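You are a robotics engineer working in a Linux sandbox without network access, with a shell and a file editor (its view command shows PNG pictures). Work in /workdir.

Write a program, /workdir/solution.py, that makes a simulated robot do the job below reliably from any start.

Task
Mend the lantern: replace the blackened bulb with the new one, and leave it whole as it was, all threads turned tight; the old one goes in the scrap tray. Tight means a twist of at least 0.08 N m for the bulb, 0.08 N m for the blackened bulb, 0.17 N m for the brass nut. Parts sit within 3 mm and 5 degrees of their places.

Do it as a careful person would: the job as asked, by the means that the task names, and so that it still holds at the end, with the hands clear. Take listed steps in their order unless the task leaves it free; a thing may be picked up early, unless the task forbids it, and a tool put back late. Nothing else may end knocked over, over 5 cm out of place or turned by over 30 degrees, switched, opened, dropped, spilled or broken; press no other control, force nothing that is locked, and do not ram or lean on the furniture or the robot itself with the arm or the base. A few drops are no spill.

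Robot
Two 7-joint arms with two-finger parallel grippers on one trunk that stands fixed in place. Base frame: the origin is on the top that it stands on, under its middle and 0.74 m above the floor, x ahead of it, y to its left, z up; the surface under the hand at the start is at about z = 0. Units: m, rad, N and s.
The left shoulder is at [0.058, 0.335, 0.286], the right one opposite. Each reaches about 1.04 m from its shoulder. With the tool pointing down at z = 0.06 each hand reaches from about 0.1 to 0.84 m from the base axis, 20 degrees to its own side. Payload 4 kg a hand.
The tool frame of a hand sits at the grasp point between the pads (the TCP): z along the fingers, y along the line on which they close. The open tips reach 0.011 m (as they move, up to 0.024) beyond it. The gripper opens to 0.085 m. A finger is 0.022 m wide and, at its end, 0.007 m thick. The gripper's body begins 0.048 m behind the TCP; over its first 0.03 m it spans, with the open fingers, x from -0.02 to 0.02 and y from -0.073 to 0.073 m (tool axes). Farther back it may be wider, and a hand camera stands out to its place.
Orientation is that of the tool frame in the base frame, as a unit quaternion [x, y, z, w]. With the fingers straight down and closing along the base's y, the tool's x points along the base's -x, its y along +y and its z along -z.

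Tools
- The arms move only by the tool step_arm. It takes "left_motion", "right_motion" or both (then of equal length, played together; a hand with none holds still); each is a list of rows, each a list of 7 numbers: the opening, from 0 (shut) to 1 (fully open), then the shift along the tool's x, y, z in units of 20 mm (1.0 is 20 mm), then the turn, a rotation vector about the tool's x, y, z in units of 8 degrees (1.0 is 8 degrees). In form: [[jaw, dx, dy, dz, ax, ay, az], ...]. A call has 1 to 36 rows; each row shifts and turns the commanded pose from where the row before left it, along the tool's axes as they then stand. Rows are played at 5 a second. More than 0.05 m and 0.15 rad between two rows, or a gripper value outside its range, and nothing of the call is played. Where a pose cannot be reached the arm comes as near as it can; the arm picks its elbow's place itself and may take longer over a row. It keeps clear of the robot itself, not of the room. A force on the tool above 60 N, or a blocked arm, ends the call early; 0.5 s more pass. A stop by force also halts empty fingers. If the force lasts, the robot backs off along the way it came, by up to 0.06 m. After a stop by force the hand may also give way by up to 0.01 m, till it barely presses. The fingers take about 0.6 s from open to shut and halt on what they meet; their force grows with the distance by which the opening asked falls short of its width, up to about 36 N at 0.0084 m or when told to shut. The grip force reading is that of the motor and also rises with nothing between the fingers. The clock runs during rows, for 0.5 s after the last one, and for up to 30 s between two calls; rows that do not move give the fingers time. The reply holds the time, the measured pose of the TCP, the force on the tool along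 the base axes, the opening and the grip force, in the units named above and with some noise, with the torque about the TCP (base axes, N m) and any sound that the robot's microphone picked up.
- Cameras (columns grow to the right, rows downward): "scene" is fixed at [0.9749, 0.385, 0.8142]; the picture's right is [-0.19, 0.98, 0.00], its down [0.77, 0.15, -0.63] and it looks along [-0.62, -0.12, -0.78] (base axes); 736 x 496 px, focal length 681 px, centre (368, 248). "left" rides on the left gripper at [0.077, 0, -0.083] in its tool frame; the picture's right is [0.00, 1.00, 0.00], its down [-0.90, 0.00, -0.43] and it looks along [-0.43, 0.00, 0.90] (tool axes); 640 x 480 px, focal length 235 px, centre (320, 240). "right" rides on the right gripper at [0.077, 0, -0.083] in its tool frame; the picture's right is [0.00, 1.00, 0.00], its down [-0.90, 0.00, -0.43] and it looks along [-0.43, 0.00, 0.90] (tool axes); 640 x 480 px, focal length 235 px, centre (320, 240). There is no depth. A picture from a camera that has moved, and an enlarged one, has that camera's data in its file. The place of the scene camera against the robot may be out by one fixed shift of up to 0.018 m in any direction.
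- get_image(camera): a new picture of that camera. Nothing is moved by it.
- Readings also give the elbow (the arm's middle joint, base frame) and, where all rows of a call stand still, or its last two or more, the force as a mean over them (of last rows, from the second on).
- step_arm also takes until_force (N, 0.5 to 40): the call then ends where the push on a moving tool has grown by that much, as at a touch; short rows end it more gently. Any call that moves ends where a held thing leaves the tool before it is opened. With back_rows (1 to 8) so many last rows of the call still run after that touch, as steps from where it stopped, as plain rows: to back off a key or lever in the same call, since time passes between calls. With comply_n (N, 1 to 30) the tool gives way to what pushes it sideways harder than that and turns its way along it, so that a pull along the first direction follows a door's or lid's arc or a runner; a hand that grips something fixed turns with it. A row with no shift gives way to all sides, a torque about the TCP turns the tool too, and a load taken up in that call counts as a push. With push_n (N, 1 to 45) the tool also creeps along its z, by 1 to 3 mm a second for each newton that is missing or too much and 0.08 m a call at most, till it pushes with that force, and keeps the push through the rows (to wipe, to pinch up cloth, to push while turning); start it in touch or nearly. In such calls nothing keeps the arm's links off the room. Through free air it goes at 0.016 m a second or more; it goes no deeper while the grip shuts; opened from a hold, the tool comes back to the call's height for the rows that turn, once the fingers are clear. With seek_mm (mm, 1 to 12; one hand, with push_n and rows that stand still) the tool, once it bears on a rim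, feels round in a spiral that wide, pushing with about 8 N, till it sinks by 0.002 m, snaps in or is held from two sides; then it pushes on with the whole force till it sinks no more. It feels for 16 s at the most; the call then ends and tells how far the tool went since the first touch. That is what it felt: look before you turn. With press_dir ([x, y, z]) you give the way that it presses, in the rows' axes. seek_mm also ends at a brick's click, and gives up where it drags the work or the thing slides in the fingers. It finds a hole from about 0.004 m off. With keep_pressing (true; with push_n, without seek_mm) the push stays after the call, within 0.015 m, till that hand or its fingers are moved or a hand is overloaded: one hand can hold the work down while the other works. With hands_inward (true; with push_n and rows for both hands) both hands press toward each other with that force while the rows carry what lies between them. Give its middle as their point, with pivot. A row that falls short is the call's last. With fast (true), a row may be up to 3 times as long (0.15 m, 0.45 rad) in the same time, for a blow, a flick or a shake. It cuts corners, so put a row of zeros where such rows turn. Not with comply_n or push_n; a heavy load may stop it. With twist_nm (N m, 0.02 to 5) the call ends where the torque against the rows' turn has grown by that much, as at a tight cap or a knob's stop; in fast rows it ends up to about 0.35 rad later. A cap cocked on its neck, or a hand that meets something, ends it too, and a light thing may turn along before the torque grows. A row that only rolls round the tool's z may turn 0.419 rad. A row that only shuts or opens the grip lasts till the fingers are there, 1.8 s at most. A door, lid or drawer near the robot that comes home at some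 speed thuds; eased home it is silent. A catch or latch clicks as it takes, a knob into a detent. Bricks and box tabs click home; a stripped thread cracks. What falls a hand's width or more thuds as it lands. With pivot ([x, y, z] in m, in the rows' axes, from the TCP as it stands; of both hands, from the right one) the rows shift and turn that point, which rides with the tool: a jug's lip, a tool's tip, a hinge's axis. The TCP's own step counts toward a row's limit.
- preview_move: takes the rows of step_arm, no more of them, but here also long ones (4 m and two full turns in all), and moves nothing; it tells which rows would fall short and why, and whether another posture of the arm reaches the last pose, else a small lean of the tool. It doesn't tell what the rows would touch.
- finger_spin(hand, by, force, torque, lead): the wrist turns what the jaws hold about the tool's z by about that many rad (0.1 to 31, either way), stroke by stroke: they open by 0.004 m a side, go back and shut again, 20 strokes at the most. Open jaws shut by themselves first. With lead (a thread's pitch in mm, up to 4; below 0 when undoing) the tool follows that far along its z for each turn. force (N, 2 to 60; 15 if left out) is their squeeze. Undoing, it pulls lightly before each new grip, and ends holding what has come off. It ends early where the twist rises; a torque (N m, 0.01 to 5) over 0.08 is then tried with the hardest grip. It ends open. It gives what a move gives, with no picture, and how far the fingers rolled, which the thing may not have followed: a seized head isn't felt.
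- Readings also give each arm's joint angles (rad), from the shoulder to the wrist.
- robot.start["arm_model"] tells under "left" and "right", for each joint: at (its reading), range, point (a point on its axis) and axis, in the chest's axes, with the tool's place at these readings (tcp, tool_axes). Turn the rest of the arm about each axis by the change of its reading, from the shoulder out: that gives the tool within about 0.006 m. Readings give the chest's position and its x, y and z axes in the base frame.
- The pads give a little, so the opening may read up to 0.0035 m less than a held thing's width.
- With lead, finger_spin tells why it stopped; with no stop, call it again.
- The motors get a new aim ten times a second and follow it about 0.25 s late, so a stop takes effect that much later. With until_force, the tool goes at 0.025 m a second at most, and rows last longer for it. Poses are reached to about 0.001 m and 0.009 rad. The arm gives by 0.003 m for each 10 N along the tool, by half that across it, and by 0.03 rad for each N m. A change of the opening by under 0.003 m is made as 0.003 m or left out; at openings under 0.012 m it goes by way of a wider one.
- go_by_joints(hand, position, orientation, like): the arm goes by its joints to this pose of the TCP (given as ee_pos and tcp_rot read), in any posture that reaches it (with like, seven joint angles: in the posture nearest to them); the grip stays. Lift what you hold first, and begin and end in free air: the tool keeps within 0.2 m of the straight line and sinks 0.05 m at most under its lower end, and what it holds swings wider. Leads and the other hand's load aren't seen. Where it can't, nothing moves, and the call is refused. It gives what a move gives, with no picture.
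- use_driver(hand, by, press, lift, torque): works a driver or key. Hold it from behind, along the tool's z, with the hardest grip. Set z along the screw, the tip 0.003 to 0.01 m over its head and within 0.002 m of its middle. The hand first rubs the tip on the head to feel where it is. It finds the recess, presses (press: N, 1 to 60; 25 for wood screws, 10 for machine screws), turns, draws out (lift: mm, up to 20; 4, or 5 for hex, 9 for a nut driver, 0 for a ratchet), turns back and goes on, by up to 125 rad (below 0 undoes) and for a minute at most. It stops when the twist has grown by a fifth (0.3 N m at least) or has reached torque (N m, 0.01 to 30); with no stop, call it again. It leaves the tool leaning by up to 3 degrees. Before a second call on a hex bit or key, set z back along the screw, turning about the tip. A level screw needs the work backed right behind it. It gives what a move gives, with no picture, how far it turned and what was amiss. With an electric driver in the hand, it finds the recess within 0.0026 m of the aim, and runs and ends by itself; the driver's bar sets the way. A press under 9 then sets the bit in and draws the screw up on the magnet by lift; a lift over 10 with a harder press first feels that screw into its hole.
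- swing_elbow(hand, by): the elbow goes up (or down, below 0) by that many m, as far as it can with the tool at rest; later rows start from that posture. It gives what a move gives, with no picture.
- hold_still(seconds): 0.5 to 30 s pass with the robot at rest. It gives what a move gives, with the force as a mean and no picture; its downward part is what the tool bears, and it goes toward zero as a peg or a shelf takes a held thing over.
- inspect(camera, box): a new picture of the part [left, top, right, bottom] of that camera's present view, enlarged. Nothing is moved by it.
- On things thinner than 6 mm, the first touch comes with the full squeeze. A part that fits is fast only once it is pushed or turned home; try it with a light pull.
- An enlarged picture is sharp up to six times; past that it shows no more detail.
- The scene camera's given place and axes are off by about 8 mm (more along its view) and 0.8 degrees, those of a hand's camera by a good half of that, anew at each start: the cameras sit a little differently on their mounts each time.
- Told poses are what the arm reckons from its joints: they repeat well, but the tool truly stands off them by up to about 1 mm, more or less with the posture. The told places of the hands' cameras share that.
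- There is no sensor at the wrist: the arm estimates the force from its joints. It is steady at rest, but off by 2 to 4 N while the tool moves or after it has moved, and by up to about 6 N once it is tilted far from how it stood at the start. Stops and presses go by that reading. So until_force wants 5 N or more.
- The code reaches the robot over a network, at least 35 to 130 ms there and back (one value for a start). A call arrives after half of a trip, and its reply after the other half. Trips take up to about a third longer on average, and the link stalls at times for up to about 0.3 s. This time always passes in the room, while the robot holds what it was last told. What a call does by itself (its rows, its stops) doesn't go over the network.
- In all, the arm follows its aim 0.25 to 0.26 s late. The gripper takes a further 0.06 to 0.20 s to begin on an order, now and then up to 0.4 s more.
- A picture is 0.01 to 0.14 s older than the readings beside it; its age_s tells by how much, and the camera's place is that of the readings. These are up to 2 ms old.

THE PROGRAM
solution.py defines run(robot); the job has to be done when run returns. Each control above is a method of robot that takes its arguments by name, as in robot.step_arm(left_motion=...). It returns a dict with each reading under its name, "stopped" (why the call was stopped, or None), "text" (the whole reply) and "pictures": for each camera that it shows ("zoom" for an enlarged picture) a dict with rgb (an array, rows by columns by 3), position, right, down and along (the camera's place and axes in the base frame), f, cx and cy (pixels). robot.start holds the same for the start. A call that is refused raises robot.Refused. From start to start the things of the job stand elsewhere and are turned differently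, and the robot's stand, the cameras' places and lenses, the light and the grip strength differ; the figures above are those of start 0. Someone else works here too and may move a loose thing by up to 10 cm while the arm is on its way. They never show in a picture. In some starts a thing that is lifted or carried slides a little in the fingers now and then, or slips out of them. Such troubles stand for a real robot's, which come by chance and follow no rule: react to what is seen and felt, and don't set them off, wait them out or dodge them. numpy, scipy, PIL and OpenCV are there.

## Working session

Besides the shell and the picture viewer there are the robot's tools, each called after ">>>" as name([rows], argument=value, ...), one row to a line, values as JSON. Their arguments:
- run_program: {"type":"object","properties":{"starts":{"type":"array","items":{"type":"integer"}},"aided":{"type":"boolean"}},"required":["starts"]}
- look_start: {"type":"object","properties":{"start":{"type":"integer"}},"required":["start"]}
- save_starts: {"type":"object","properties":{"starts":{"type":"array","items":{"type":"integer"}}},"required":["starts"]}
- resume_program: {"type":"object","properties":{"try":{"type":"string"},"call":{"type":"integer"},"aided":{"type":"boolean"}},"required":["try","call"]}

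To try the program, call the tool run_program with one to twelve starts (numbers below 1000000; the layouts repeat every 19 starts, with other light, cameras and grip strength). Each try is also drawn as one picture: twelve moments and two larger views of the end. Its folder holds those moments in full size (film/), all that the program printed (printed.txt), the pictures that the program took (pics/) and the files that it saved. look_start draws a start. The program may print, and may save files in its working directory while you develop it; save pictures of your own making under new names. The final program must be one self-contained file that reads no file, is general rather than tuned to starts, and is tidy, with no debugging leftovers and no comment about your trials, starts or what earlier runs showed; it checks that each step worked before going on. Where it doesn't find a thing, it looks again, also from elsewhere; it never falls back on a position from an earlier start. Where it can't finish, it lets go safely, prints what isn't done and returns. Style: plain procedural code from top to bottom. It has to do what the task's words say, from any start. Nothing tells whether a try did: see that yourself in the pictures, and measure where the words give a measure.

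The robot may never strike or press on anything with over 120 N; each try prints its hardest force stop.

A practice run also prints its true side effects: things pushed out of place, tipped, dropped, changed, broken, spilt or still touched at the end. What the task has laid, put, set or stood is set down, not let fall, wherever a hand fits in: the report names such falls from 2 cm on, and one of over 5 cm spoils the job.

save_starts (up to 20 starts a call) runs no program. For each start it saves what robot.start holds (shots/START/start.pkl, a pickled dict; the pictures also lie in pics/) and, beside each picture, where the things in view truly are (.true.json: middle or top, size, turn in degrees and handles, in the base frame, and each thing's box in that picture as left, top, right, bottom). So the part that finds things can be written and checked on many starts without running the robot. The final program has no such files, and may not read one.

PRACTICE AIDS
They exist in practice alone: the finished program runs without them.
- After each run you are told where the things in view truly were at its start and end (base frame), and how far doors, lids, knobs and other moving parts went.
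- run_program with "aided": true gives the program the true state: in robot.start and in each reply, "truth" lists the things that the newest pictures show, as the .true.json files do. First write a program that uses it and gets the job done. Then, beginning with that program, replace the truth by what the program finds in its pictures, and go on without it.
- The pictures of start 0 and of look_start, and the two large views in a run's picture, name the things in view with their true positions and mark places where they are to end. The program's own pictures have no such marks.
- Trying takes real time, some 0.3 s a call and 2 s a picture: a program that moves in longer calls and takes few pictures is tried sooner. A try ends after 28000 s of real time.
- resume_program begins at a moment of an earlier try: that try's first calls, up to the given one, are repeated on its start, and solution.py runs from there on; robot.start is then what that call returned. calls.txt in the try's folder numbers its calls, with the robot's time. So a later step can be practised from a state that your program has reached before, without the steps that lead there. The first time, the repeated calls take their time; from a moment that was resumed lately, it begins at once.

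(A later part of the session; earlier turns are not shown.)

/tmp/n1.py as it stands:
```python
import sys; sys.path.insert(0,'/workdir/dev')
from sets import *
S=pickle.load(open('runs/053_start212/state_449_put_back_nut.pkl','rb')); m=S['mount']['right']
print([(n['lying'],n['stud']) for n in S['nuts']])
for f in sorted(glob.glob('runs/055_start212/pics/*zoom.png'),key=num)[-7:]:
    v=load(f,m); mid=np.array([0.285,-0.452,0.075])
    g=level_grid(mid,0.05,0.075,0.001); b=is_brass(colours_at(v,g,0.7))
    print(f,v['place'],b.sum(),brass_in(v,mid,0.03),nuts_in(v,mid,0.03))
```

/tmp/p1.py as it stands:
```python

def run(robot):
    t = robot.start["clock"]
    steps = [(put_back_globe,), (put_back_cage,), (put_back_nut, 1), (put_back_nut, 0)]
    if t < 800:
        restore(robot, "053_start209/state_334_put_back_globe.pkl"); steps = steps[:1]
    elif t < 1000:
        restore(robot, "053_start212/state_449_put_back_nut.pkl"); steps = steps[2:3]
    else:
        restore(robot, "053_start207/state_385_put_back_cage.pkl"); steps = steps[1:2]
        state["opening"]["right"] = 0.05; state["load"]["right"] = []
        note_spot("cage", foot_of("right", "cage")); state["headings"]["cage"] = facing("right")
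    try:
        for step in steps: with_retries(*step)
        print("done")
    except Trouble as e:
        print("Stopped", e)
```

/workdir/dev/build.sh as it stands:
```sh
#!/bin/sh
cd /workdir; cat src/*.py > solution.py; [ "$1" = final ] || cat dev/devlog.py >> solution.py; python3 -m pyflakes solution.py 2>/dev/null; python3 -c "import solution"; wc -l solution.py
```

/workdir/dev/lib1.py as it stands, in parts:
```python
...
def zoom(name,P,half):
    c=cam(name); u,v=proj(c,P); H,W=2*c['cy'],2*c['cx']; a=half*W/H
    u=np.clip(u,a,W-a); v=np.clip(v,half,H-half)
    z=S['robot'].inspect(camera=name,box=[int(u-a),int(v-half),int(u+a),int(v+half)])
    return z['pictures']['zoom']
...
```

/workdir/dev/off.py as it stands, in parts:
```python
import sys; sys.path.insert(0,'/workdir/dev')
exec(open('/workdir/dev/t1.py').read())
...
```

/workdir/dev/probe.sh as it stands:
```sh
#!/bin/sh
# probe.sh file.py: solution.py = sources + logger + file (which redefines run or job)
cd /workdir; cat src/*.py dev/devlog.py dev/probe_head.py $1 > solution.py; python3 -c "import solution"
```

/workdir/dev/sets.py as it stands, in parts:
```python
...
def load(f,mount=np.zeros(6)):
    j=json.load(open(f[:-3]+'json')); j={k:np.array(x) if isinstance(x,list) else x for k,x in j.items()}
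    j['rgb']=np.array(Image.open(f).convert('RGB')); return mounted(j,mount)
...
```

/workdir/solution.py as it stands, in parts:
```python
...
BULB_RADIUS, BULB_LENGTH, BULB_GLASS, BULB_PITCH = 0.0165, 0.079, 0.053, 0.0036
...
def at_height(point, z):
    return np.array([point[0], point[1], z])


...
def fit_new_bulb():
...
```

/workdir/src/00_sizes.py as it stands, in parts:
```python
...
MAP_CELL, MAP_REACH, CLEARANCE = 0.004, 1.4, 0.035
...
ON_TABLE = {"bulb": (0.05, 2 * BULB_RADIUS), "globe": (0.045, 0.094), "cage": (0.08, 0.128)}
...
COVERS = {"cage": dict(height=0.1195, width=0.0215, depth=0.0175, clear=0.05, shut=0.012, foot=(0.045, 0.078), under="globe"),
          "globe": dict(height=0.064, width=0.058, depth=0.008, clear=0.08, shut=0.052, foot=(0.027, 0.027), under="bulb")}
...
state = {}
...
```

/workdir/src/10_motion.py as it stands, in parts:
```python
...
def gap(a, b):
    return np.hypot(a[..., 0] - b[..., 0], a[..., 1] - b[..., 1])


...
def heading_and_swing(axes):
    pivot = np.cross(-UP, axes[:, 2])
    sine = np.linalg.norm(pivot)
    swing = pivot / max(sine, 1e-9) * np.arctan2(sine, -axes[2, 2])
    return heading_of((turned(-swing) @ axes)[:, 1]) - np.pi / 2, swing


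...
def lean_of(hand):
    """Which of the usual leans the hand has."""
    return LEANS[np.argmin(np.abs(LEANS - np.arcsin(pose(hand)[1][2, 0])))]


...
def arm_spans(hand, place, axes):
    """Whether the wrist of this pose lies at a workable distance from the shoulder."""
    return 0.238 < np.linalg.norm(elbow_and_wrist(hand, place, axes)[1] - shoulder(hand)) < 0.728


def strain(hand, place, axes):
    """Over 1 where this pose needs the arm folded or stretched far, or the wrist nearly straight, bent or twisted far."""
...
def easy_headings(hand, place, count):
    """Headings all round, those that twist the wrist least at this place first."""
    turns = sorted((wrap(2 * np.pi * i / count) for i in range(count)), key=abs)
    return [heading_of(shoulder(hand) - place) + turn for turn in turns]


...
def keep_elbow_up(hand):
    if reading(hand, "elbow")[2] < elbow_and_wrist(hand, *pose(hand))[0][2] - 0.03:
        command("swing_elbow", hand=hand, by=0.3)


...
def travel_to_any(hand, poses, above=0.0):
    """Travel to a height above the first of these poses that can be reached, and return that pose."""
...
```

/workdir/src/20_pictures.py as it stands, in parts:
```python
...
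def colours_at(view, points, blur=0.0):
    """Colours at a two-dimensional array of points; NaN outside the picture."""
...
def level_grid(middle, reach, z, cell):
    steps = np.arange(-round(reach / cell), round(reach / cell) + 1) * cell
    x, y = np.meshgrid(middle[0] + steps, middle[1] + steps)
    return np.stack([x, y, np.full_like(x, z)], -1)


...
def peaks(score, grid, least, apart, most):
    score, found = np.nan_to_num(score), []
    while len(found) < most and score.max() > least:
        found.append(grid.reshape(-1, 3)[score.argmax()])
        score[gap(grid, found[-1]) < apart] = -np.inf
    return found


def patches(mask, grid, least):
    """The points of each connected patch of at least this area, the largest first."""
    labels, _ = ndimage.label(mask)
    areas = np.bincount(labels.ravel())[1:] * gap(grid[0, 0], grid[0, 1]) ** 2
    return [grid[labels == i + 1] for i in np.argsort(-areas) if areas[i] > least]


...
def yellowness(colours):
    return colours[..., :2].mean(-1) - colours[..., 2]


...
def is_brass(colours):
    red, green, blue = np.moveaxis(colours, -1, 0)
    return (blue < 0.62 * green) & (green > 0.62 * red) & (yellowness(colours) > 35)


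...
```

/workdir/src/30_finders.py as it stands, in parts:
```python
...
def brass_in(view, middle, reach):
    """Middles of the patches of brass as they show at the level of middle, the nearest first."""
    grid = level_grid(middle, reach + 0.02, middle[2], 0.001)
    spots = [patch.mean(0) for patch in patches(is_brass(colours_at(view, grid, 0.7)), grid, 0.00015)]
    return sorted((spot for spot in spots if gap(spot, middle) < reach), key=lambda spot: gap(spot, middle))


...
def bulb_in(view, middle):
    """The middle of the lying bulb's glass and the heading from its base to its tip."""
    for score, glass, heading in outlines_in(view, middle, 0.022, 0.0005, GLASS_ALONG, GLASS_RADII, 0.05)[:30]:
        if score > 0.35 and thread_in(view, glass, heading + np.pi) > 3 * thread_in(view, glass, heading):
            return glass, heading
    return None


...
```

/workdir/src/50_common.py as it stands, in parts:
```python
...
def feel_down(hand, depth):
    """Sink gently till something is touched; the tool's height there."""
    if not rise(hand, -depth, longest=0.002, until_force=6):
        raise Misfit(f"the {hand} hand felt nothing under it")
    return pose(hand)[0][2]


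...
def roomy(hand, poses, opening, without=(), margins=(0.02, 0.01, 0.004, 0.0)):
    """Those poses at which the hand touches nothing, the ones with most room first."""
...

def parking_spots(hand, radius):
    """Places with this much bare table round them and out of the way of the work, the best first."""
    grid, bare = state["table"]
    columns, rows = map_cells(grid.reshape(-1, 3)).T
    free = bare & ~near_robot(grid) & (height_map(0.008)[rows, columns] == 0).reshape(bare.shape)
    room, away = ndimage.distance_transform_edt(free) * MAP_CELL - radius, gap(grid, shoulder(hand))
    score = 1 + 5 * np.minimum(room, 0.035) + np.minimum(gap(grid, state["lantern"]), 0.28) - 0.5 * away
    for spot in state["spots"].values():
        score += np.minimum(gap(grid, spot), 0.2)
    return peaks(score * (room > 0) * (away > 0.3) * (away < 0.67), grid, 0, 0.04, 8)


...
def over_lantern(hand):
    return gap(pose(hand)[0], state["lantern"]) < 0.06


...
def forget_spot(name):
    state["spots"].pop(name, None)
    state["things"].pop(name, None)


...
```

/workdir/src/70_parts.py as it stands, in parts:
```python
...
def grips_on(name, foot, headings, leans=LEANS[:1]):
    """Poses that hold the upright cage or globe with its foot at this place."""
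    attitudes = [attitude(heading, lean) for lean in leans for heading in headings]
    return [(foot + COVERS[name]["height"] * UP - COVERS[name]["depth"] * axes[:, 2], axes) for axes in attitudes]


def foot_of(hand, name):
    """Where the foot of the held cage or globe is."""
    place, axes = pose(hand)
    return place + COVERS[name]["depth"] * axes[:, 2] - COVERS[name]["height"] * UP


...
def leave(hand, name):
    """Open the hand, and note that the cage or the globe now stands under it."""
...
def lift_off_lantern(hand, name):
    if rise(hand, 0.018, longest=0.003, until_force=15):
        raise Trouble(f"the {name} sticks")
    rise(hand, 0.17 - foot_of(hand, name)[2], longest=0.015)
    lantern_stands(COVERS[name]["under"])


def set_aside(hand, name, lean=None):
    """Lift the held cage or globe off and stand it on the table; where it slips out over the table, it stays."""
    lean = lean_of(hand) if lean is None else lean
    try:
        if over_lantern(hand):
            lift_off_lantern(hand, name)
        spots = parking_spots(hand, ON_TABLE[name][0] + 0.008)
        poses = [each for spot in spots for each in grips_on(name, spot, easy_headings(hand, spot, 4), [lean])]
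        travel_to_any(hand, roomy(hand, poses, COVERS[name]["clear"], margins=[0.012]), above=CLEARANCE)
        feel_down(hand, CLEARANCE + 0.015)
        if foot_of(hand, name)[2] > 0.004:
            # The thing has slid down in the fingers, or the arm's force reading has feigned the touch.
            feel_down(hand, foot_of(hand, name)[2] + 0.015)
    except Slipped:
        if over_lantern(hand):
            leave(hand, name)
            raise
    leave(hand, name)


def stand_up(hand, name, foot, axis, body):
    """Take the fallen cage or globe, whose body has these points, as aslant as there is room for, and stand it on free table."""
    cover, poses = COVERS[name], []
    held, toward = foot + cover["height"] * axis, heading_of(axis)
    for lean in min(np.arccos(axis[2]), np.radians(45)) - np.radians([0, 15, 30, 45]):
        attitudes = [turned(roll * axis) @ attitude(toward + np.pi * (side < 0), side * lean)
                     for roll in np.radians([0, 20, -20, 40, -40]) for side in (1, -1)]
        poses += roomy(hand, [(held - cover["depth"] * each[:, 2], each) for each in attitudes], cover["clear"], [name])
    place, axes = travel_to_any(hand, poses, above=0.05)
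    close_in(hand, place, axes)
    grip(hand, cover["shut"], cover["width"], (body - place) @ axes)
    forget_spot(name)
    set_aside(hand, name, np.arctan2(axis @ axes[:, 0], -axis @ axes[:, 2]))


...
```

View /tmp/a.png

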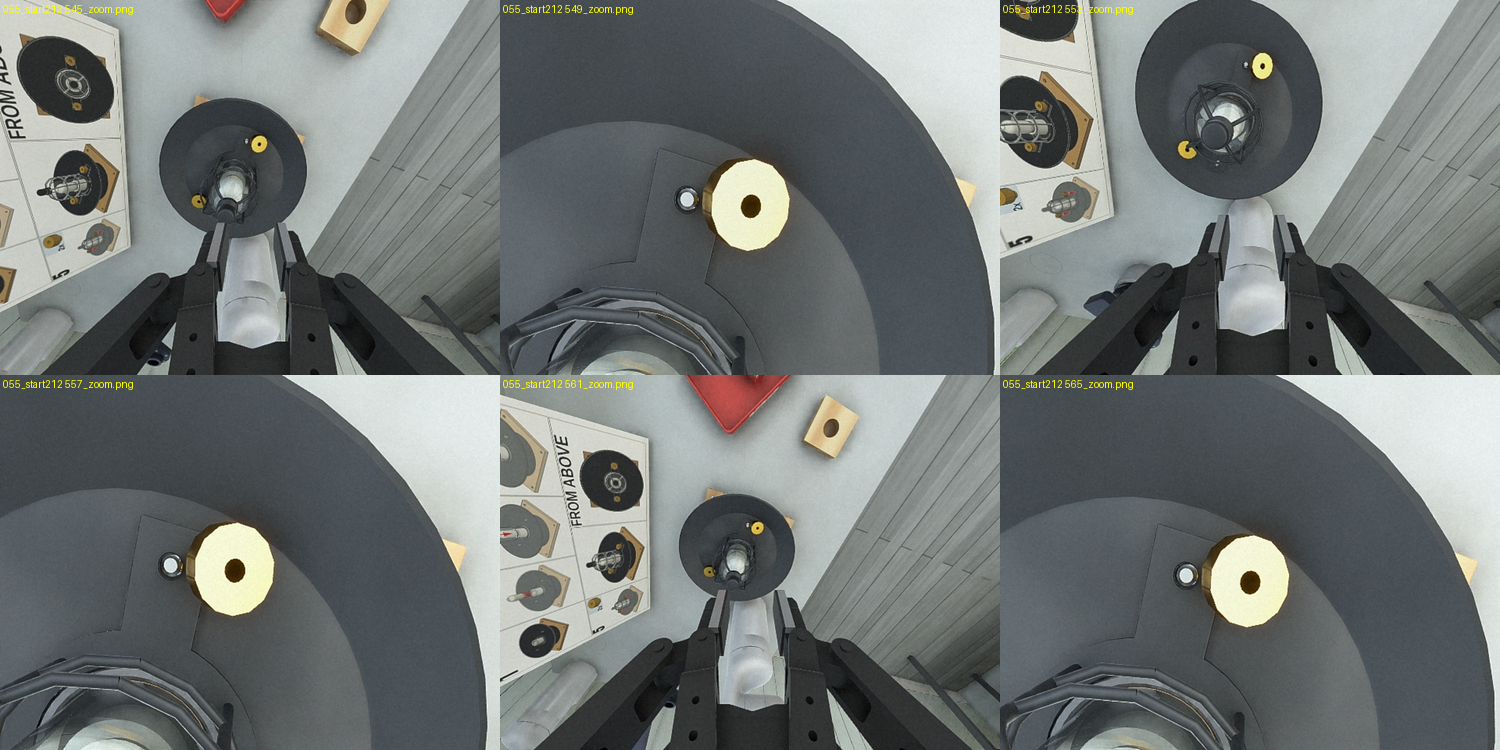

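```bash
cd /workdir; python3 - <<'E'
import sys; sys.path.insert(0,'dev'); from ed import *
sub('30_finders.py','''    """Middles of the patches of brass as they show at the level of middle, the nearest first."""''','''    """Middles of the patches of brass, however pale with glare, as they show at the level of middle, the nearest first."""''')
sub('30_finders.py','patches(is_brass(colours_at(view, grid, 0.7)), grid, 0.00015)','patches(yellowness(colours_at(view, grid, 0.7)) > 30, grid, 0.00015)')
sub('50_common.py','''def parking_spots(hand, radius):
    """Places with this much bare table round them and out of the way of the work, the best first."""''','''def parking_spots(hand, radius, near=None):
    """Places with this much bare table round them and out of the way of the work, the best or the nearest first."""''')
sub('50_common.py','''    return peaks(score * (room > 0)''','''    if near is not None:
        score += 3 * np.maximum(0, 1 - gap(grid, near))
    return peaks(score * (room > 0)''')
fn('70_parts.py','set_aside','''
def parking_grips(hand, name, lean, count=4, near=None):
    """Poses that stand the held cage or globe on free table, at so many headings for each spot."""
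    spots = parking_spots(hand, ON_TABLE[name][0] + 0.008, near)
    poses = [each for spot in spots for each in grips_on(name, spot, easy_headings(hand, spot, count), [lean])]
    return roomy(hand, poses, COVERS[name]["clear"], margins=[0.012])


def set_aside(hand, name, poses=None):
    """Lift the held cage or globe off and stand it on the table; where it slips out over the table, it stays."""
    try:
        if over_lantern(hand):
            lift_off_lantern(hand, name)
        travel_to_any(hand, poses or parking_grips(hand, name, lean_of(hand)), above=CLEARANCE)
        keep_elbow_up(hand)
        feel_down(hand, CLEARANCE + 0.015)
        if foot_of(hand, name)[2] > 0.004:
            # The thing has slid down in the fingers, or the arm's force reading has feigned the touch.
            feel_down(hand, foot_of(hand, name)[2] + 0.015)
    except Slipped:
        if over_lantern(hand):
            leave(hand, name)
            raise
    leave(hand, name)
''')
sub('70_parts.py','''    set_aside(hand, name, np.arctan2(axis @ axes[:, 0], -axis @ axes[:, 2]))''','''    lean = np.arctan2(axis @ axes[:, 0], -axis @ axes[:, 2])
    set_aside(hand, name, parking_grips(hand, name, lean, 12, held) + parking_grips(hand, name, lean))''')
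sub('70_parts.py','and stand it on free table."""\n    cover, poses','and stand it nearby."""\n    cover, poses')
E
dev/build.sh final; python3 /tmp/n1.py | cut -c1-130; dev/probe.sh /tmp/p1.py
```

```text
1832 solution.py
[(array([ 0.2379, -0.3162,  0.0721]), array([ 0.2007, -0.3414,  0.075 ])), (array([ 0.2896, -0.4392,  0.075 ]), array([ 0.2936, -0
runs/055_start212/pics/541_zoom.png [ 0.2954 -0.4404  0.3039] 41 [array([ 0.2833, -0.4508,  0.075 ])] []
runs/055_start212/pics/545_zoom.png [ 0.3398 -0.4612  0.3641] 543 [array([ 0.2833, -0.4509,  0.075 ])] [(array([ 0.2832, -0.451 , 
runs/055_start212/pics/549_zoom.png [ 0.2883 -0.452   0.3042] 40 [array([ 0.2815, -0.4515,  0.075 ])] []
runs/055_start212/pics/553_zoom.png [ 0.2588 -0.4236  0.3259] 295 [array([ 0.2826, -0.4509,  0.075 ])] [(array([ 0.2827, -0.451 , 
runs/055_start212/pics/557_zoom.png [ 0.2827 -0.4545  0.3053] 36 [array([ 0.2834, -0.4509,  0.075 ])] []
runs/055_start212/pics/561_zoom.png [ 0.3773 -0.478   0.4222] 569 [array([ 0.2837, -0.4511,  0.075 ])] [(array([ 0.2837, -0.4513, 
runs/055_start212/pics/565_zoom.png [ 0.2888 -0.4533  0.3035] 53 [array([ 0.28 , -0.453,  0.075])] []
```

>>> resume_program(try="053_start212", call=449, aided=true)

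```text
start 212: the program ran to its end; ended at 1254 s after 152 calls; force stops 0; side effects: none; picture: runs/057_start212/film.png
truly, at the start (base frame, m): glass globe middle [0.247, -0.389, 0.103], turned -45.0 degrees; wire cage middle [0.247, -0.389, 0.12], turned -45.0 degrees; bulb middle [0.311, -0.692, 0.016], turned -134.0 degrees; brass nut middle [0.294, -0.436, 0.067], turned -45.0 degrees; blackened bulb middle [0.247, -0.389, 0.098], turned -45.0 degrees; scrap tray top [0.525, -0.533, 0.004], turned 103.0 degrees; leaflet middle [0.406, -0.124, 0.133], turned -38.0 degrees; scrap tray middle [0.525, -0.533, 0.015], turned -77.0 degrees; bulb block middle [0.38, -0.641, 0.012], turned -50.0 degrees
truly, at the end (base frame, m): glass globe middle [0.247, -0.388, 0.103], turned -51.0 degrees; wire cage middle [0.247, -0.388, 0.12], turned -45.0 degrees; bulb middle [0.247, -0.389, 0.098], turned -100.0 degrees; brass nut middle [0.238, -0.317, 0.064], turned 58.0 degrees; brass nut middle [0.294, -0.436, 0.067], turned 153.0 degrees; blackened bulb middle [0.529, -0.539, 0.021], turned -74.0 degrees; scrap tray top [0.525, -0.533, 0.004], turned 103.0 degrees; bulb block middle [0.38, -0.641, 0.012], turned -50.0 degrees; scrap tray middle [0.525, -0.533, 0.015], turned -77.0 degrees; leaflet middle [0.406, -0.124, 0.133], turned -38.0 degrees
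Trying again: a nut did not lie flat.
done
```

>>> resume_program(try="053_start209", call=334, aided=true)

```text
start 209: the program ran to its end; ended at 927 s after 173 calls; force stops 0; side effects: none; picture: runs/058_start209/film.png
truly, at the start (base frame, m): glass globe middle [0.389, 0.248, 0.103], turned 45.0 degrees; wire cage middle [0.389, 0.248, 0.12], turned 45.0 degrees; bulb middle [0.488, 0.386, 0.016], turned 7.0 degrees; brass nut middle [0.342, 0.201, 0.067], turned 45.0 degrees; brass nut middle [0.436, 0.294, 0.067], turned 45.0 degrees; blackened bulb middle [0.389, 0.248, 0.098], turned 45.0 degrees; scrap tray top [0.567, 0.527, 0.004], turned -126.0 degrees; leaflet middle [0.277, 0.534, 0.133], turned 40.0 degrees; scrap tray middle [0.567, 0.527, 0.015], turned 54.0 degrees; bulb block middle [0.565, 0.313, 0.012], turned 70.0 degrees
truly, at the end (base frame, m): glass globe middle [0.39, 0.248, 0.103], turned -47.0 degrees; wire cage middle [0.718, 0.412, 0.064], turned 97.0 degrees; bulb middle [0.389, 0.248, 0.098], turned -63.0 degrees; brass nut middle [0.316, 0.24, 0.064], turned -163.0 degrees; brass nut middle [0.397, 0.321, 0.064], turned -119.0 degrees; blackened bulb middle [0.563, 0.517, 0.021], turned -14.0 degrees; scrap tray top [0.567, 0.527, 0.004], turned -126.0 degrees; bulb block middle [0.565, 0.313, 0.012], turned 70.0 degrees; leaflet middle [0.277, 0.534, 0.133], turned 40.0 degrees; scrap tray middle [0.567, 0.527, 0.015], turned 54.0 degrees
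Trying again: the globe did not stand upright.
done
```

```bash
cd /workdir; grep -n "take_nut\|park_nut\|find_leaning" runs/057_start212/log.txt | cut -c1-250 | head -12; d=$(ls -d runs/*_start209 | tail -1); awk '/stand_up/{f=1} f' $d/log.txt | cut -c1-260 | head -60
```

```text
42:  = find_leaning_nut [ 0.2789 -0.4541  0.072 ]
46:497 close_in<take_nut<fetch_nut r t1047 279.6 -459.6 110.3 y-85 l15 F[0 0 1] M0.06 w31.6/0 e4
47:498 close_in<take_nut<fetch_nut r t1048 278.9 -458.4 85.6 y-85 l15 F[1 2 1] M0.12 w31.6/0 e4 {nut1 [ 281 -450   64] y161 t0 hand[ 2.3  2.8 23. ]}
49:500 carry_nut<park_nut<fetch_nut r t1052 257.7 -466.8 90.5 y-62 l15 F[-1  0 -1] M0.21 w24.1/37 e-2 {nut1 [ 254 -460   69] y-172 t0 hand[ 1.9 -0.  22.8]}
50:501 feel_down<park_nut<fetch_nut r t1053 258.2 -466.0 85.4 y-62 l15 F[1 2 1] M0.31 w24.1/37 e-4 !row 5 (right hand): force {nut1 [ 254 -459   64] y-172 t0 hand[ 2.4 -0.4 22.8]}
51:502 set_opening<let_go<park_nut r t1054 258.2 -466.0 85.3 y-62 l15 F[1 2 0] M0.31 w32.0/0 e-4
52:503 park_nut<fetch_nut<start_nut r t1055 258.2 -466.0 115.5 y-62 l15 F[1 2 1] M0.33 w32.0/0 e-4
65:512 close_in<take_nut<fetch_nut r t1062 256.3 -463.2 109.8 y-63 l14 F[0 1 2] M0.06 w32.0/0 e-4
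66:513 close_in<take_nut<fetch_nut r t1064 256.0 -464.3 84.9 y-63 l15 F[0 1 3] M0.18 w32.0/0 e-4
466 try_travel<travel_to_any<stand_up l t863 288.3 57.6 161.5 y-168 l48 F[ 0  0 -1] M-0.25 w80.4/0 e8 q[ 0.6  0.9 -0.1  1.4 -0.2  1.7 -0.8]
467 try_travel<travel_to_any<stand_up l t864 288.1 57.6 83.1 y-168 l49 F[ 1 -1  0] M-0.12 w80.4/0 e8 q[ 0.6  1.  -0.1  1.4 -0.2  1.5 -0.8]
468 close_in<stand_up<find_cover l t865 286.7 57.7 83.4 y-168 l48 F[ 2 -1 -1] M-0.15 w80.4/0 e8
469 close_in<stand_up<find_cover l t867 287.5 57.7 34.6 y-168 l48 F[ 1 -1  1] M-0.12 w80.4/0 e8
470 set_opening<grip<stand_up l t868 287.6 57.8 34.9 y-168 l48 F[ 2 -1  1] M-0.23 w57.1/21 e8 {globe [263  58  29] y-88 t90 hand[-13.    0.2  21.7]}
471 no reach try_travel<travel_to_any<set_aside [0.5724 0.716  0.0697] y-53 top 0.196 n24 [ 0.6  1.1 -0.1  1.4 -0.2  1.4 -0.8] left hand would fall short: row 9, 10, 11, 12, 13, 14, 15 (row 9: joint 6 at its end (1 is at the shoulder); short by 0.03 m and 0.08
472 no reach try_travel<travel_to_any<set_aside [0.5724 0.716  0.0697] y-53 top 0.237 n24 [ 0.6  1.1 -0.1  1.4 -0.2  1.4 -0.8] left hand would fall short: row 9, 10, 11, 12, 13, 14, 15, 16, 17, 18, 19, 20, 21, 22, 23, 24 (row 9: joint 6 at its end (1 is at the
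473 no reach try_travel<travel_to_any<set_aside [0.5326 0.7282 0.0697] y-49 top 0.183 n24 [ 0.6  1.1 -0.1  1.4 -0.2  1.4 -0.8] left hand would fall short: row 9, 10, 11, 12, 13 (row 9: joint 6 at its end (1 is at the shoulder); short by 0.012 m and 0.035 rad; 
474 no reach try_travel<travel_to_any<set_aside [0.5326 0.7282 0.0697] y-49 top 0.213 n24 [ 0.6  1.1 -0.1  1.4 -0.2  1.4 -0.8] left hand would fall short: row 7, 8, 9, 10, 11, 12, 13, 18, 19, 20, 21, 22, 23, 24 (row 7: joint 6 at its end (1 is at the shoulder)
476 try_travel<travel_to_any<set_aside l t870 288.3 57.8 74.9 y-168 l48 F[ 0 -1 -2] M-0.22 w57.1/21 e8 q[ 0.6  1.  -0.1  1.4 -0.2  1.5 -0.8] {globe [264  58  69] y-88 t90 hand[-12.8   0.3  21.5]}
477 try_travel<travel_to_any<set_aside l t877 523.8 737.9 113.9 y131 l45 F[-2  0 -3] M0.05 w56.7/20 e32 q[-1.3  1.2 -0.6  0.9 -0.2  1.4  1.9] {globe [530 730  91] y-82 t2 hand[-9.2  0.3 23.2]}
478 try_travel<travel_to_any<set_aside l t878 524.5 736.0 104.8 y131 l45 F[-2  0 -3] M0.21 w56.7/21 e32 q[-1.3  1.2 -0.6  0.9 -0.2  1.3  1.9] {globe [531 729  82] y-82 t1 hand[-9.3 -0.4 22.9]}
479 feel_down<set_aside<stand_up l t882 525.6 736.4 70.9 y131 l45 F[-2  0  0] M0.31 w56.7/20 e32 !row 20 (left hand): force {globe [532 729  47] y-82 t1 hand[-9.9 -0.  23.9]}
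480 set_opening<let_go<leave l t883 525.6 736.4 70.9 y131 l45 F[-2  0  0] M0.32 w80.4/0 e32 {globe [532 728  47] y-82 t0 hand[-9.3  0.6 24.4]}
481 leave<set_aside<stand_up l t884 524.6 736.1 120.6 y131 l45 F[-1  0 -2] M0.25 w80.4/0 e32
  RAISE put_back_globe Slipped('the globe did not stand upright') ['wrapped', 'put_back_globe', 'find_cover']
482 _run_code<_run_module_as_main l t886 524.8 735.9 120.6 y131 l45 F[-1  0 -1] M0.20 w80.4/0 e32 q[-1.3  1.2 -0.6  0.9 -0.2  1.3  1.9]
## put_back_globe at call 482 t886
484 try_travel<travel_to_any<look_from_above l t887 524.5 735.7 222.5 y131 l45 F[-2  1 -2] M0.04 w80.4/0 e32 q[-1.3  1.1 -0.6  0.8 -0.3  1.5  1.8]
485 try_travel<travel_to_any<look_from_above l t892 312.9 268.1 238.3 y166 l0 F[-1 -1 -1] M-0.04 w80.4/0 e-0 q[-0.3 -0.  -0.5  2.1 -0.   1.   0. ]
486 pic
487 set_opening<let_go<find_cover l t893 312.8 267.8 237.8 y166 l0 F[-1 -1  0] M0.02 w80.4/0 e-0
489 try_travel<travel_to_any<look_from_above l t898 544.4 655.9 160.2 y-79 l0 F[ 0 -1 -2] M0.00 w80.4/0 e0 q[-0.6  0.8  0.   1.2 -0.   1.2 -1.1]
490 pic
  = sight_globe [0.5306 0.7301 0.076 ]
  = find [0.5306 0.7301 0.076 ]
492 try_travel<travel_to_any<reach_over l t904 531.0 730.3 141.4 y130 l0 F[0 0 0] M0.05 w80.4/0 e29 q[-0.9  0.9 -0.6  1.   0.5  1.3  1.3]
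493 try_travel<travel_to_any<reach_over l t904 530.5 731.0 123.0 y131 l0 F[-1  0 -1] M0.23 w80.4/0 e29 q[-0.9  1.  -0.6  1.   0.5  1.3  1.3]
494 pic
495 close_in<put_back_globe l t905 530.0 729.0 121.3 y131 l0 F[-1  0 -1] M0.21 w80.4/0 e29
496 close_in<put_back_globe l t908 531.2 730.4 73.0 y130 l0 F[ 0 -1  0] M-0.01 w80.4/0 e28
497 set_opening<grip<grip_cover l t909 531.3 730.4 72.9 y130 l0 F[ 0 -1  0] M-0.02 w57.1/21 e28
498 lift_off_table<put_back_globe l t911 531.0 730.7 100.8 y130 l0 F[ 0  0 -3] M-0.21 w57.1/21 e28 {globe [532 729  75] y-82 t0 hand[ 2.1  0.3 25.8]}
500 try_travel<travel_to_any<put_back_globe l t912 530.3 730.2 115.5 y130 l0 F[-1 -1 -2] M-0.07 w57.1/21 e28 q[-0.9  1.  -0.6  1.1  0.5  1.2  1.3] {globe [531 728  90] y-82 t0 hand[ 2.2  0.8 25.5]}
501 try_travel<travel_to_any<put_back_globe l t916 389.5 247.8 254.9 y166 l0 F[1 0 0] M-0.23 w57.1/21 e8 q[-0.3  0.2 -0.6  1.9  0.1  1.1 -0.1] {globe [390 247 229] y-47 t0 hand[ 0.6  0.8 25.9]}
502 try_travel<travel_to_any<put_back_globe l t917 388.6 248.0 242.8 y166 l0 F[-1  0 -1] M0.17 w57.1/21 e9 q[-0.3  0.2 -0.6  1.9  0.1  1.1 -0.1] {globe [389 247 217] y-47 t0 hand[ 0.6  0.9 25.8]}
503 lower_into<put_back_globe l t922 388.9 248.3 144.7 y166 l0 F[ 0  0 -1] M0.10 w57.1/21 e14 {globe [389 248 119] y-47 t0 hand[ 0.1  0.3 25.7]}
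504 land<lower_into<put_back_globe l t922 389.0 248.4 145.0 y166 l0 F[ 0 -1 -1] M0.11 w57.1/21 e14 {globe [390 248 119] y-47 t0 hand[ 1.   0.2 26. ]}
505 feel_down<land<lower_into l t925 389.5 248.3 128.8 y166 l0 F[-1  0  0] M0.17 w57.1/21 e14 !row 11 (left hand): force {globe [390 248 103] y-47 t0 hand[ 0.5  0.2 25.8]}
506 set_opening<let_go<leave l t926 389.5 248.4 128.7 y166 l0 F[ 0 -1  0] M0.18 w80.4/0 e14
507 leave<put_back_globe l t927 389.5 249.0 178.6 y166 l0 F[ 1  0 -1] M-0.31 w80.4/0 e12
```

```bash
cd /workdir; dev/build.sh final; cat > /tmp/g3.py <<'E'
import sys,time; sys.path.insert(0,'/workdir/dev')
from sets import *
S=pickle.load(open('runs/053_start209/state_334_put_back_globe.pkl','rb'))
class R: pass
R.start=S.pop('start'); state.update(S); state['robot']=R; state['now']=dict(R.start)
forget_spot('globe'); held=np.array([0.282,0.058,0.029])
print(np.array(parking_spots('left',0.053,held))); print(np.array(parking_spots('left',0.053)))
for lean in np.radians([45,-45]):
  P=parking_grips('left','globe',lean,12,held)
  print('lean',lean,len(P))
  for p,a in P[:60]:
    if arm_spans('left',p,a): print(p,'%.0f'%np.degrees(heading_and_swing(a)[0]),'%.2f'%strain('left',p,a))
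E
python3 /tmp/g3.py | head -90; cat > /tmp/n2.py <<'E'
import sys; sys.path.insert(0,'/workdir/dev')
from sets import *
S=pickle.load(open('runs/053_start212/state_449_put_back_nut.pkl','rb')); m=S['mount']['right']
for f in sorted(glob.glob('runs/055_start212/pics/*zoom.png'),key=num)[-7:]+sorted(glob.glob('runs/057_start212/pics/*zoom.png'),key=num)[9:12]:
    v=load(f,m); mid=np.array([0.285,-0.452,0.075])
    g=level_grid(mid,0.05,0.075,0.001); c=colours_at(v,g,0.7)
    print(f[-22:],[(p.mean(0),len(p)) for p in patches((yellowness(c)>30)|(c[...,0]>240),g,0.00015)])
E
python3 /tmp/n2.py
```

```text
1832 solution.py
[[0.2769 0.0725 0.    ]
 [0.2369 0.0845 0.    ]
 [0.3169 0.0605 0.    ]
 [0.2009 0.0645 0.    ]
 [0.1649 0.0445 0.    ]
 [0.3569 0.0445 0.    ]
 [0.3969 0.0285 0.    ]
 [0.1329 0.0165 0.    ]]
[[0.1409 0.0405 0.    ]
 [0.1849 0.0565 0.    ]
 [0.2329 0.0845 0.    ]
 [0.5289 0.7325 0.    ]
 [0.1329 0.0005 0.    ]
 [0.5689 0.7205 0.    ]
 [0.3969 0.0285 0.    ]
 [0.2729 0.0765 0.    ]]
lean 0.7853981633974483 96
[0.2788 0.0778 0.0697] 70 1.70
[0.2713 0.0715 0.0697] -170 1.70
[0.2726 0.0688 0.0697] -140 1.55
[0.2812 0.0761 0.0697] 40 1.55
[0.275  0.0671 0.0697] -110 1.56
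[0.2825 0.0735 0.0697] 10 1.56
[0.2779 0.0669 0.0697] -80 1.63
[0.2822 0.0705 0.0697] -20 1.63
[0.2806 0.0681 0.0697] -50 1.75
[0.2392 0.0896 0.0697] 66 1.73
[0.2313 0.0839 0.0697] -174 1.73
[0.2323 0.0812 0.0697] -144 1.59
[0.2415 0.0878 0.0697] 36 1.59
[0.2346 0.0793 0.0697] -114 1.59
[0.2425 0.085  0.0697] 6 1.59
[0.2375 0.0788 0.0697] -84 1.65
[0.2421 0.0821 0.0697] -24 1.65
[0.2402 0.0799 0.0697] -54 1.75
[0.3185 0.0659 0.0697] 74 1.64
[0.3114 0.0591 0.0697] -166 1.64
[0.3128 0.0566 0.0697] -136 1.51
[0.321  0.0644 0.0697] 44 1.51
[0.3153 0.055  0.0697] -106 1.53
[0.3224 0.0618 0.0697] 14 1.53
[0.3182 0.055  0.0697] -76 1.62
[0.3223 0.0589 0.0697] -16 1.62
[0.3208 0.0564 0.0697] -46 1.75
[0.2039 0.0693 0.0697] 58 1.73
[0.1953 0.0647 0.0697] -182 1.73
[0.1959 0.0618 0.0697] -152 1.60
[0.2059 0.0671 0.0697] 28 1.60
[0.1979 0.0597 0.0697] -122 1.59
[0.2066 0.0643 0.0697] -2 1.59
[0.2007 0.0588 0.0697] -92 1.65
[0.2057 0.0615 0.0697] -32 1.65
[0.2036 0.0595 0.0697] -62 1.75
[0.1685 0.0488 0.0697] 50 1.74
[0.1593 0.0454 0.0697] -190 1.74
[0.1596 0.0425 0.0697] -160 1.59
[0.1702 0.0464 0.0697] 20 1.59
[0.1613 0.0401 0.0697] -130 1.58
[0.1705 0.0435 0.0697] -10 1.58
[0.164  0.0389 0.0697] -100 1.65
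[0.1693 0.0408 0.0697] -40 1.65
[0.1669 0.0392 0.0697] -70 1.75
lean -0.7853981633974483 81
[0.2806 0.0681 0.0697] -230 0.81
[0.2779 0.0669 0.0697] -260 0.79
[0.2822 0.0705 0.0697] -200 0.79
[0.275  0.0671 0.0697] 70 0.71
[0.2825 0.0735 0.0697] -170 0.71
[0.2726 0.0688 0.0697] 40 0.64
[0.2713 0.0715 0.0697] 10 0.87
[0.2402 0.0799 0.0697] -234 0.76
[0.2375 0.0788 0.0697] -264 0.74
[0.2421 0.0821 0.0697] -204 0.74
[0.2346 0.0793 0.0697] 66 0.66
[0.2425 0.085  0.0697] -174 0.66
[0.2323 0.0812 0.0697] 36 0.69
[0.2313 0.0839 0.0697] 6 0.95
[0.3208 0.0564 0.0697] -226 0.87
[0.3182 0.055  0.0697] -256 0.84
[0.3223 0.0589 0.0697] -196 0.84
[0.3153 0.055  0.0697] 74 0.76
[0.3224 0.0618 0.0697] -166 0.76
[0.3128 0.0566 0.0697] 44 0.63
[0.3114 0.0591 0.0697] 14 0.80
[0.2036 0.0595 0.0697] -242 0.76
[0.2007 0.0588 0.0697] 88 0.74
[0.2057 0.0615 0.0697] -212 0.74
[0.1979 0.0597 0.0697] 58 0.66
[0.2066 0.0643 0.0697] -182 0.66
[0.1959 0.0618 0.0697] 28 0.69
t212/pics/541_zoom.png [(array([ 0.2833, -0.4508,  0.075 ]), 469)]
t212/pics/545_zoom.png [(array([ 0.2833, -0.4509,  0.075 ]), 561)]
t212/pics/549_zoom.png [(array([ 0.2822, -0.4513,  0.075 ]), 367)]
t212/pics/553_zoom.png [(array([ 0.2826, -0.4509,  0.075 ]), 546)]
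t212/pics/557_zoom.png [(array([ 0.2835, -0.4509,  0.075 ]), 498)]
t212/pics/561_zoom.png [(array([ 0.2837, -0.4511,  0.075 ]), 594)]
t212/pics/565_zoom.png [(array([ 0.284 , -0.4507,  0.075 ]), 499)]
t212/pics/536_zoom.png [(array([ 0.2835, -0.4504,  0.075 ]), 435)]
t212/pics/541_zoom.png [(array([ 0.2833, -0.4507,  0.075 ]), 475)]
t212/pics/546_zoom.png [(array([ 0.279 , -0.4542,  0.075 ]), 210)]
```

```bash
cd /workdir; cat > /tmp/n3.py <<'E'
import sys; sys.path.insert(0,'/workdir/dev')
from sets import *
S=pickle.load(open('runs/053_start212/state_449_put_back_nut.pkl','rb')); m=S['mount']['right']
fs=sorted(glob.glob('runs/055_start212/pics/*zoom.png'),key=num)[-7:]+sorted(glob.glob('runs/057_start212/pics/*zoom.png'),key=num)[10:13]
for f in fs:
    v=load(f,m); mid=np.array([0.285,-0.452,0.075])
    g=level_grid(mid,0.05,0.075,0.001); c=colours_at(v,g,0.7)
    print(f[-22:],c[50,[42,45,53,56]].round(),sep=' ',end=' ')
    for y in (30,15): print([(p.mean(0)[:2],len(p)) for p in patches((yellowness(c)>y),g,0.00015)],end=' ')
    print()
E
python3 /tmp/n3.py | tr -d '\n' | sed 's/t212/\n/g' | tr -s ' '
```

```text
/pics/541_zoom.png [[214. 217. 161.] [ 96. 84. 44.] [212. 214. 177.] [211. 212. 181.]] [(array([ 0.2833, -0.4508]), 469)] [(array([ 0.2839, -0.4504]), 531)] 
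/pics/545_zoom.png [[221. 194. 80.] [171. 149. 61.] [222. 203. 95.] [220. 201. 93.]] [(array([ 0.2833, -0.4509]), 561)] [(array([ 0.2835, -0.4507]), 638)] 
/pics/549_zoom.png [[239. 240. 203.] [141. 125. 87.] [239. 240. 210.] [238. 240. 213.]] [(array([ 0.2815, -0.4515]), 333)] [(array([ 0.2839, -0.4506]), 536)] 
/pics/553_zoom.png [[238. 234. 139.] [133. 116. 58.] [237. 236. 147.] [237. 236. 151.]] [(array([ 0.2826, -0.4509]), 546)] [(array([ 0.2826, -0.4507]), 614)] 
/pics/557_zoom.png [[244. 246. 201.] [115. 97. 57.] [247. 249. 213.] [245. 248. 215.]] [(array([ 0.2834, -0.4509]), 496)] [(array([ 0.2837, -0.4508]), 539)] 
/pics/561_zoom.png [[217. 183. 67.] [178. 148. 55.] [216. 188. 79.] [224. 198. 84.]] [(array([ 0.2837, -0.4511]), 594)] [(array([ 0.2839, -0.4511]), 687)] 
/pics/565_zoom.png [[243. 245. 208.] [222. 218. 176.] [246. 248. 218.] [245. 247. 219.]] [(array([ 0.28 , -0.453]), 288)] [(array([ 0.2841, -0.4505]), 537)] 
/pics/541_zoom.png [[217. 219. 160.] [ 90. 76. 38.] [211. 214. 175.] [214. 215. 181.]] [(array([ 0.2833, -0.4507]), 475)] [(array([ 0.2838, -0.4504]), 531)] 
/pics/546_zoom.png [[208. 211. 173.] [161. 153. 121.] [204. 207. 180.] [205. 207. 180.]] [(array([ 0.279 , -0.4542]), 210)] [(array([ 0.284 , -0.4506]), 528)] 
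/pics/559_zoom.png [[122. 131. 136.] [120. 129. 135.] [ 45. 48. 50.] [ nan nan nan]] [(array([ 0.2535, -0.4587]), 437)] [(array([ 0.2534, -0.4586]), 447)] 
```

```bash
cd /workdir; python3 - <<'E'
import sys; sys.path.insert(0,'dev'); from ed import *
sub('30_finders.py','''    spots = [patch.mean(0) for patch in patches(yellowness(colours_at(view, grid, 0.7)) > 30, grid, 0.00015)]''','''    tint = np.nan_to_num(yellowness(colours_at(view, grid, 0.7)))
    spots = [patch.mean(0) for patch in patches(tint > np.median(tint) + 19, grid, 0.00015)]''')
E
dev/build.sh final; rm -f log.txt; python3 /tmp/n1.py | cut -c1-105 | tail -7
python3 - <<'E'
import ast,re,builtins
s=open('/workdir/solution.py').read(); t=ast.parse(s)
defs=[n.name for n in t.body if isinstance(n,(ast.FunctionDef,ast.ClassDef))]
consts=[x.id for n in t.body if isinstance(n,ast.Assign) for x in ast.walk(n.targets[0]) if isinstance(x,ast.Name)]
used=[n.id for n in ast.walk(t) if isinstance(n,ast.Name) and isinstance(n.ctx,ast.Load)]
print('unused',[d for d in defs+consts if d not in used],'dups',[d for d in set(defs) if defs.count(d)>1])
known=set(defs+consts+dir(builtins)+['np','cv2','ndimage','least_squares','Rotation'])
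for f in [n for n in t.body if isinstance(n,ast.FunctionDef)]:
    loc={n.id for n in ast.walk(f) if isinstance(n,ast.Name) and not isinstance(n.ctx,ast.Load)}|{n.arg for n in ast.walk(f) if isinstance(n,ast.arg)}|{n.name for n in ast.walk(f) if isinstance(n,(ast.FunctionDef,ast.ExceptHandler))}
    ld={n.id for n in ast.walk(f) if isinstance(n,ast.Name) and isinstance(n.ctx,ast.Load)}
    if ld-loc-known: print('undefined',f.name,ld-loc-known)
    un=loc-ld-{'_',f.name,None}
    if un: print('unused local',f.name,un)
print(re.findall(r'.*(?:truth|open\(|pickle|\blog\(|start \d|TODO).*',s)); print(max(len(l) for l in s.split('\n')))
E
cat > /tmp/b1.py <<'E'
import sys,importlib.util; sys.path.insert(0,'/workdir/dev')
from sets import *
sp=importlib.util.spec_from_file_location('o','/workdir/old/final_052.py'); o=importlib.util.module_from_spec(sp); sp.loader.exec_module(o)
import re
for d in sorted(glob.glob('runs/053_start*')):
    S=pickle.load(open(sorted(glob.glob(d+'/state_*fit_new_bulb.pkl'))[0],'rb')); m=S['mount'][S['main']]; g=at_height(S['spots']['bulb'],BULB_RADIUS)
    for f in sorted(glob.glob(d+'/pics/*zoom.png'),key=num):
        v=load(f,m)
        if gap(v['place'],g)<0.012 and 0.19<v['place'][2]<0.23:
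            a,b=bulb_in(v,g),o.bulb_in(v,g); print(d[-8:],a and (a[0],round(np.degrees(a[1]))),b and (b[0],round(np.degrees(b[1])))); break
E
python3 /tmp/b1.py; cp solution.py old/final_059.py; cp -r src old/src_059
```

```text
1833 solution.py
runs/055_start212/pics/541_zoom.png [ 0.2954 -0.4404  0.3039] 41 [array([ 0.2839, -0.4504,  0.075 ])] []
runs/055_start212/pics/545_zoom.png [ 0.3398 -0.4612  0.3641] 543 [array([ 0.2835, -0.4507,  0.075 ])] [(
runs/055_start212/pics/549_zoom.png [ 0.2883 -0.452   0.3042] 40 [array([ 0.2839, -0.4505,  0.075 ])] []
runs/055_start212/pics/553_zoom.png [ 0.2588 -0.4236  0.3259] 295 [array([ 0.2826, -0.4507,  0.075 ])] [(
runs/055_start212/pics/557_zoom.png [ 0.2827 -0.4545  0.3053] 36 [array([ 0.2837, -0.4508,  0.075 ])] []
runs/055_start212/pics/561_zoom.png [ 0.3773 -0.478   0.4222] 569 [array([ 0.2838, -0.4511,  0.075 ])] [(
runs/055_start212/pics/565_zoom.png [ 0.2888 -0.4533  0.3035] 53 [array([ 0.2842, -0.4505,  0.075 ])] []
unused ['run'] dups []
[]
150
start133 (array([0.4858, 0.3986, 0.0165]), 96) (array([0.4858, 0.3986, 0.0165]), 96)
start186 (array([ 0.1997, -0.5893,  0.0165]), 264) (array([ 0.1997, -0.5893,  0.0165]), 264)
start188 (array([ 0.2554, -0.5782,  0.0165]), 252) (array([ 0.2554, -0.5782,  0.0165]), 252)
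start195 (array([ 0.397 , -0.4893,  0.0165]), 352) (array([ 0.397 , -0.4893,  0.0165]), 352)
start207 (array([ 0.2558, -0.5794,  0.0165]), 252) (array([ 0.2558, -0.5794,  0.0165]), 252)
start208 (array([ 0.3544, -0.7285,  0.0165]), 258) (array([ 0.3544, -0.7285,  0.0165]), 258)
start209 (array([0.4864, 0.4005, 0.0165]), 96) (array([0.4864, 0.4005, 0.0165]), 96)
start210 (array([ 0.3497, -0.7155,  0.0165]), 208) (array([ 0.3497, -0.7155,  0.0165]), 208)
start211 (array([ 0.3544, -0.5611,  0.0165]), 252) (array([ 0.3544, -0.5611,  0.0165]), 252)
start212 (array([ 0.3008, -0.6829,  0.0165]), 138) (array([ 0.3008, -0.6829,  0.0165]), 138)
start213 (array([ 0.4237, -0.6824,  0.0165]), 266) (array([ 0.4237, -0.6824,  0.0165]), 266)
start214 (array([ 0.3972, -0.4902,  0.0165]), 352) (array([ 0.3972, -0.4902,  0.0165]), 352)
```

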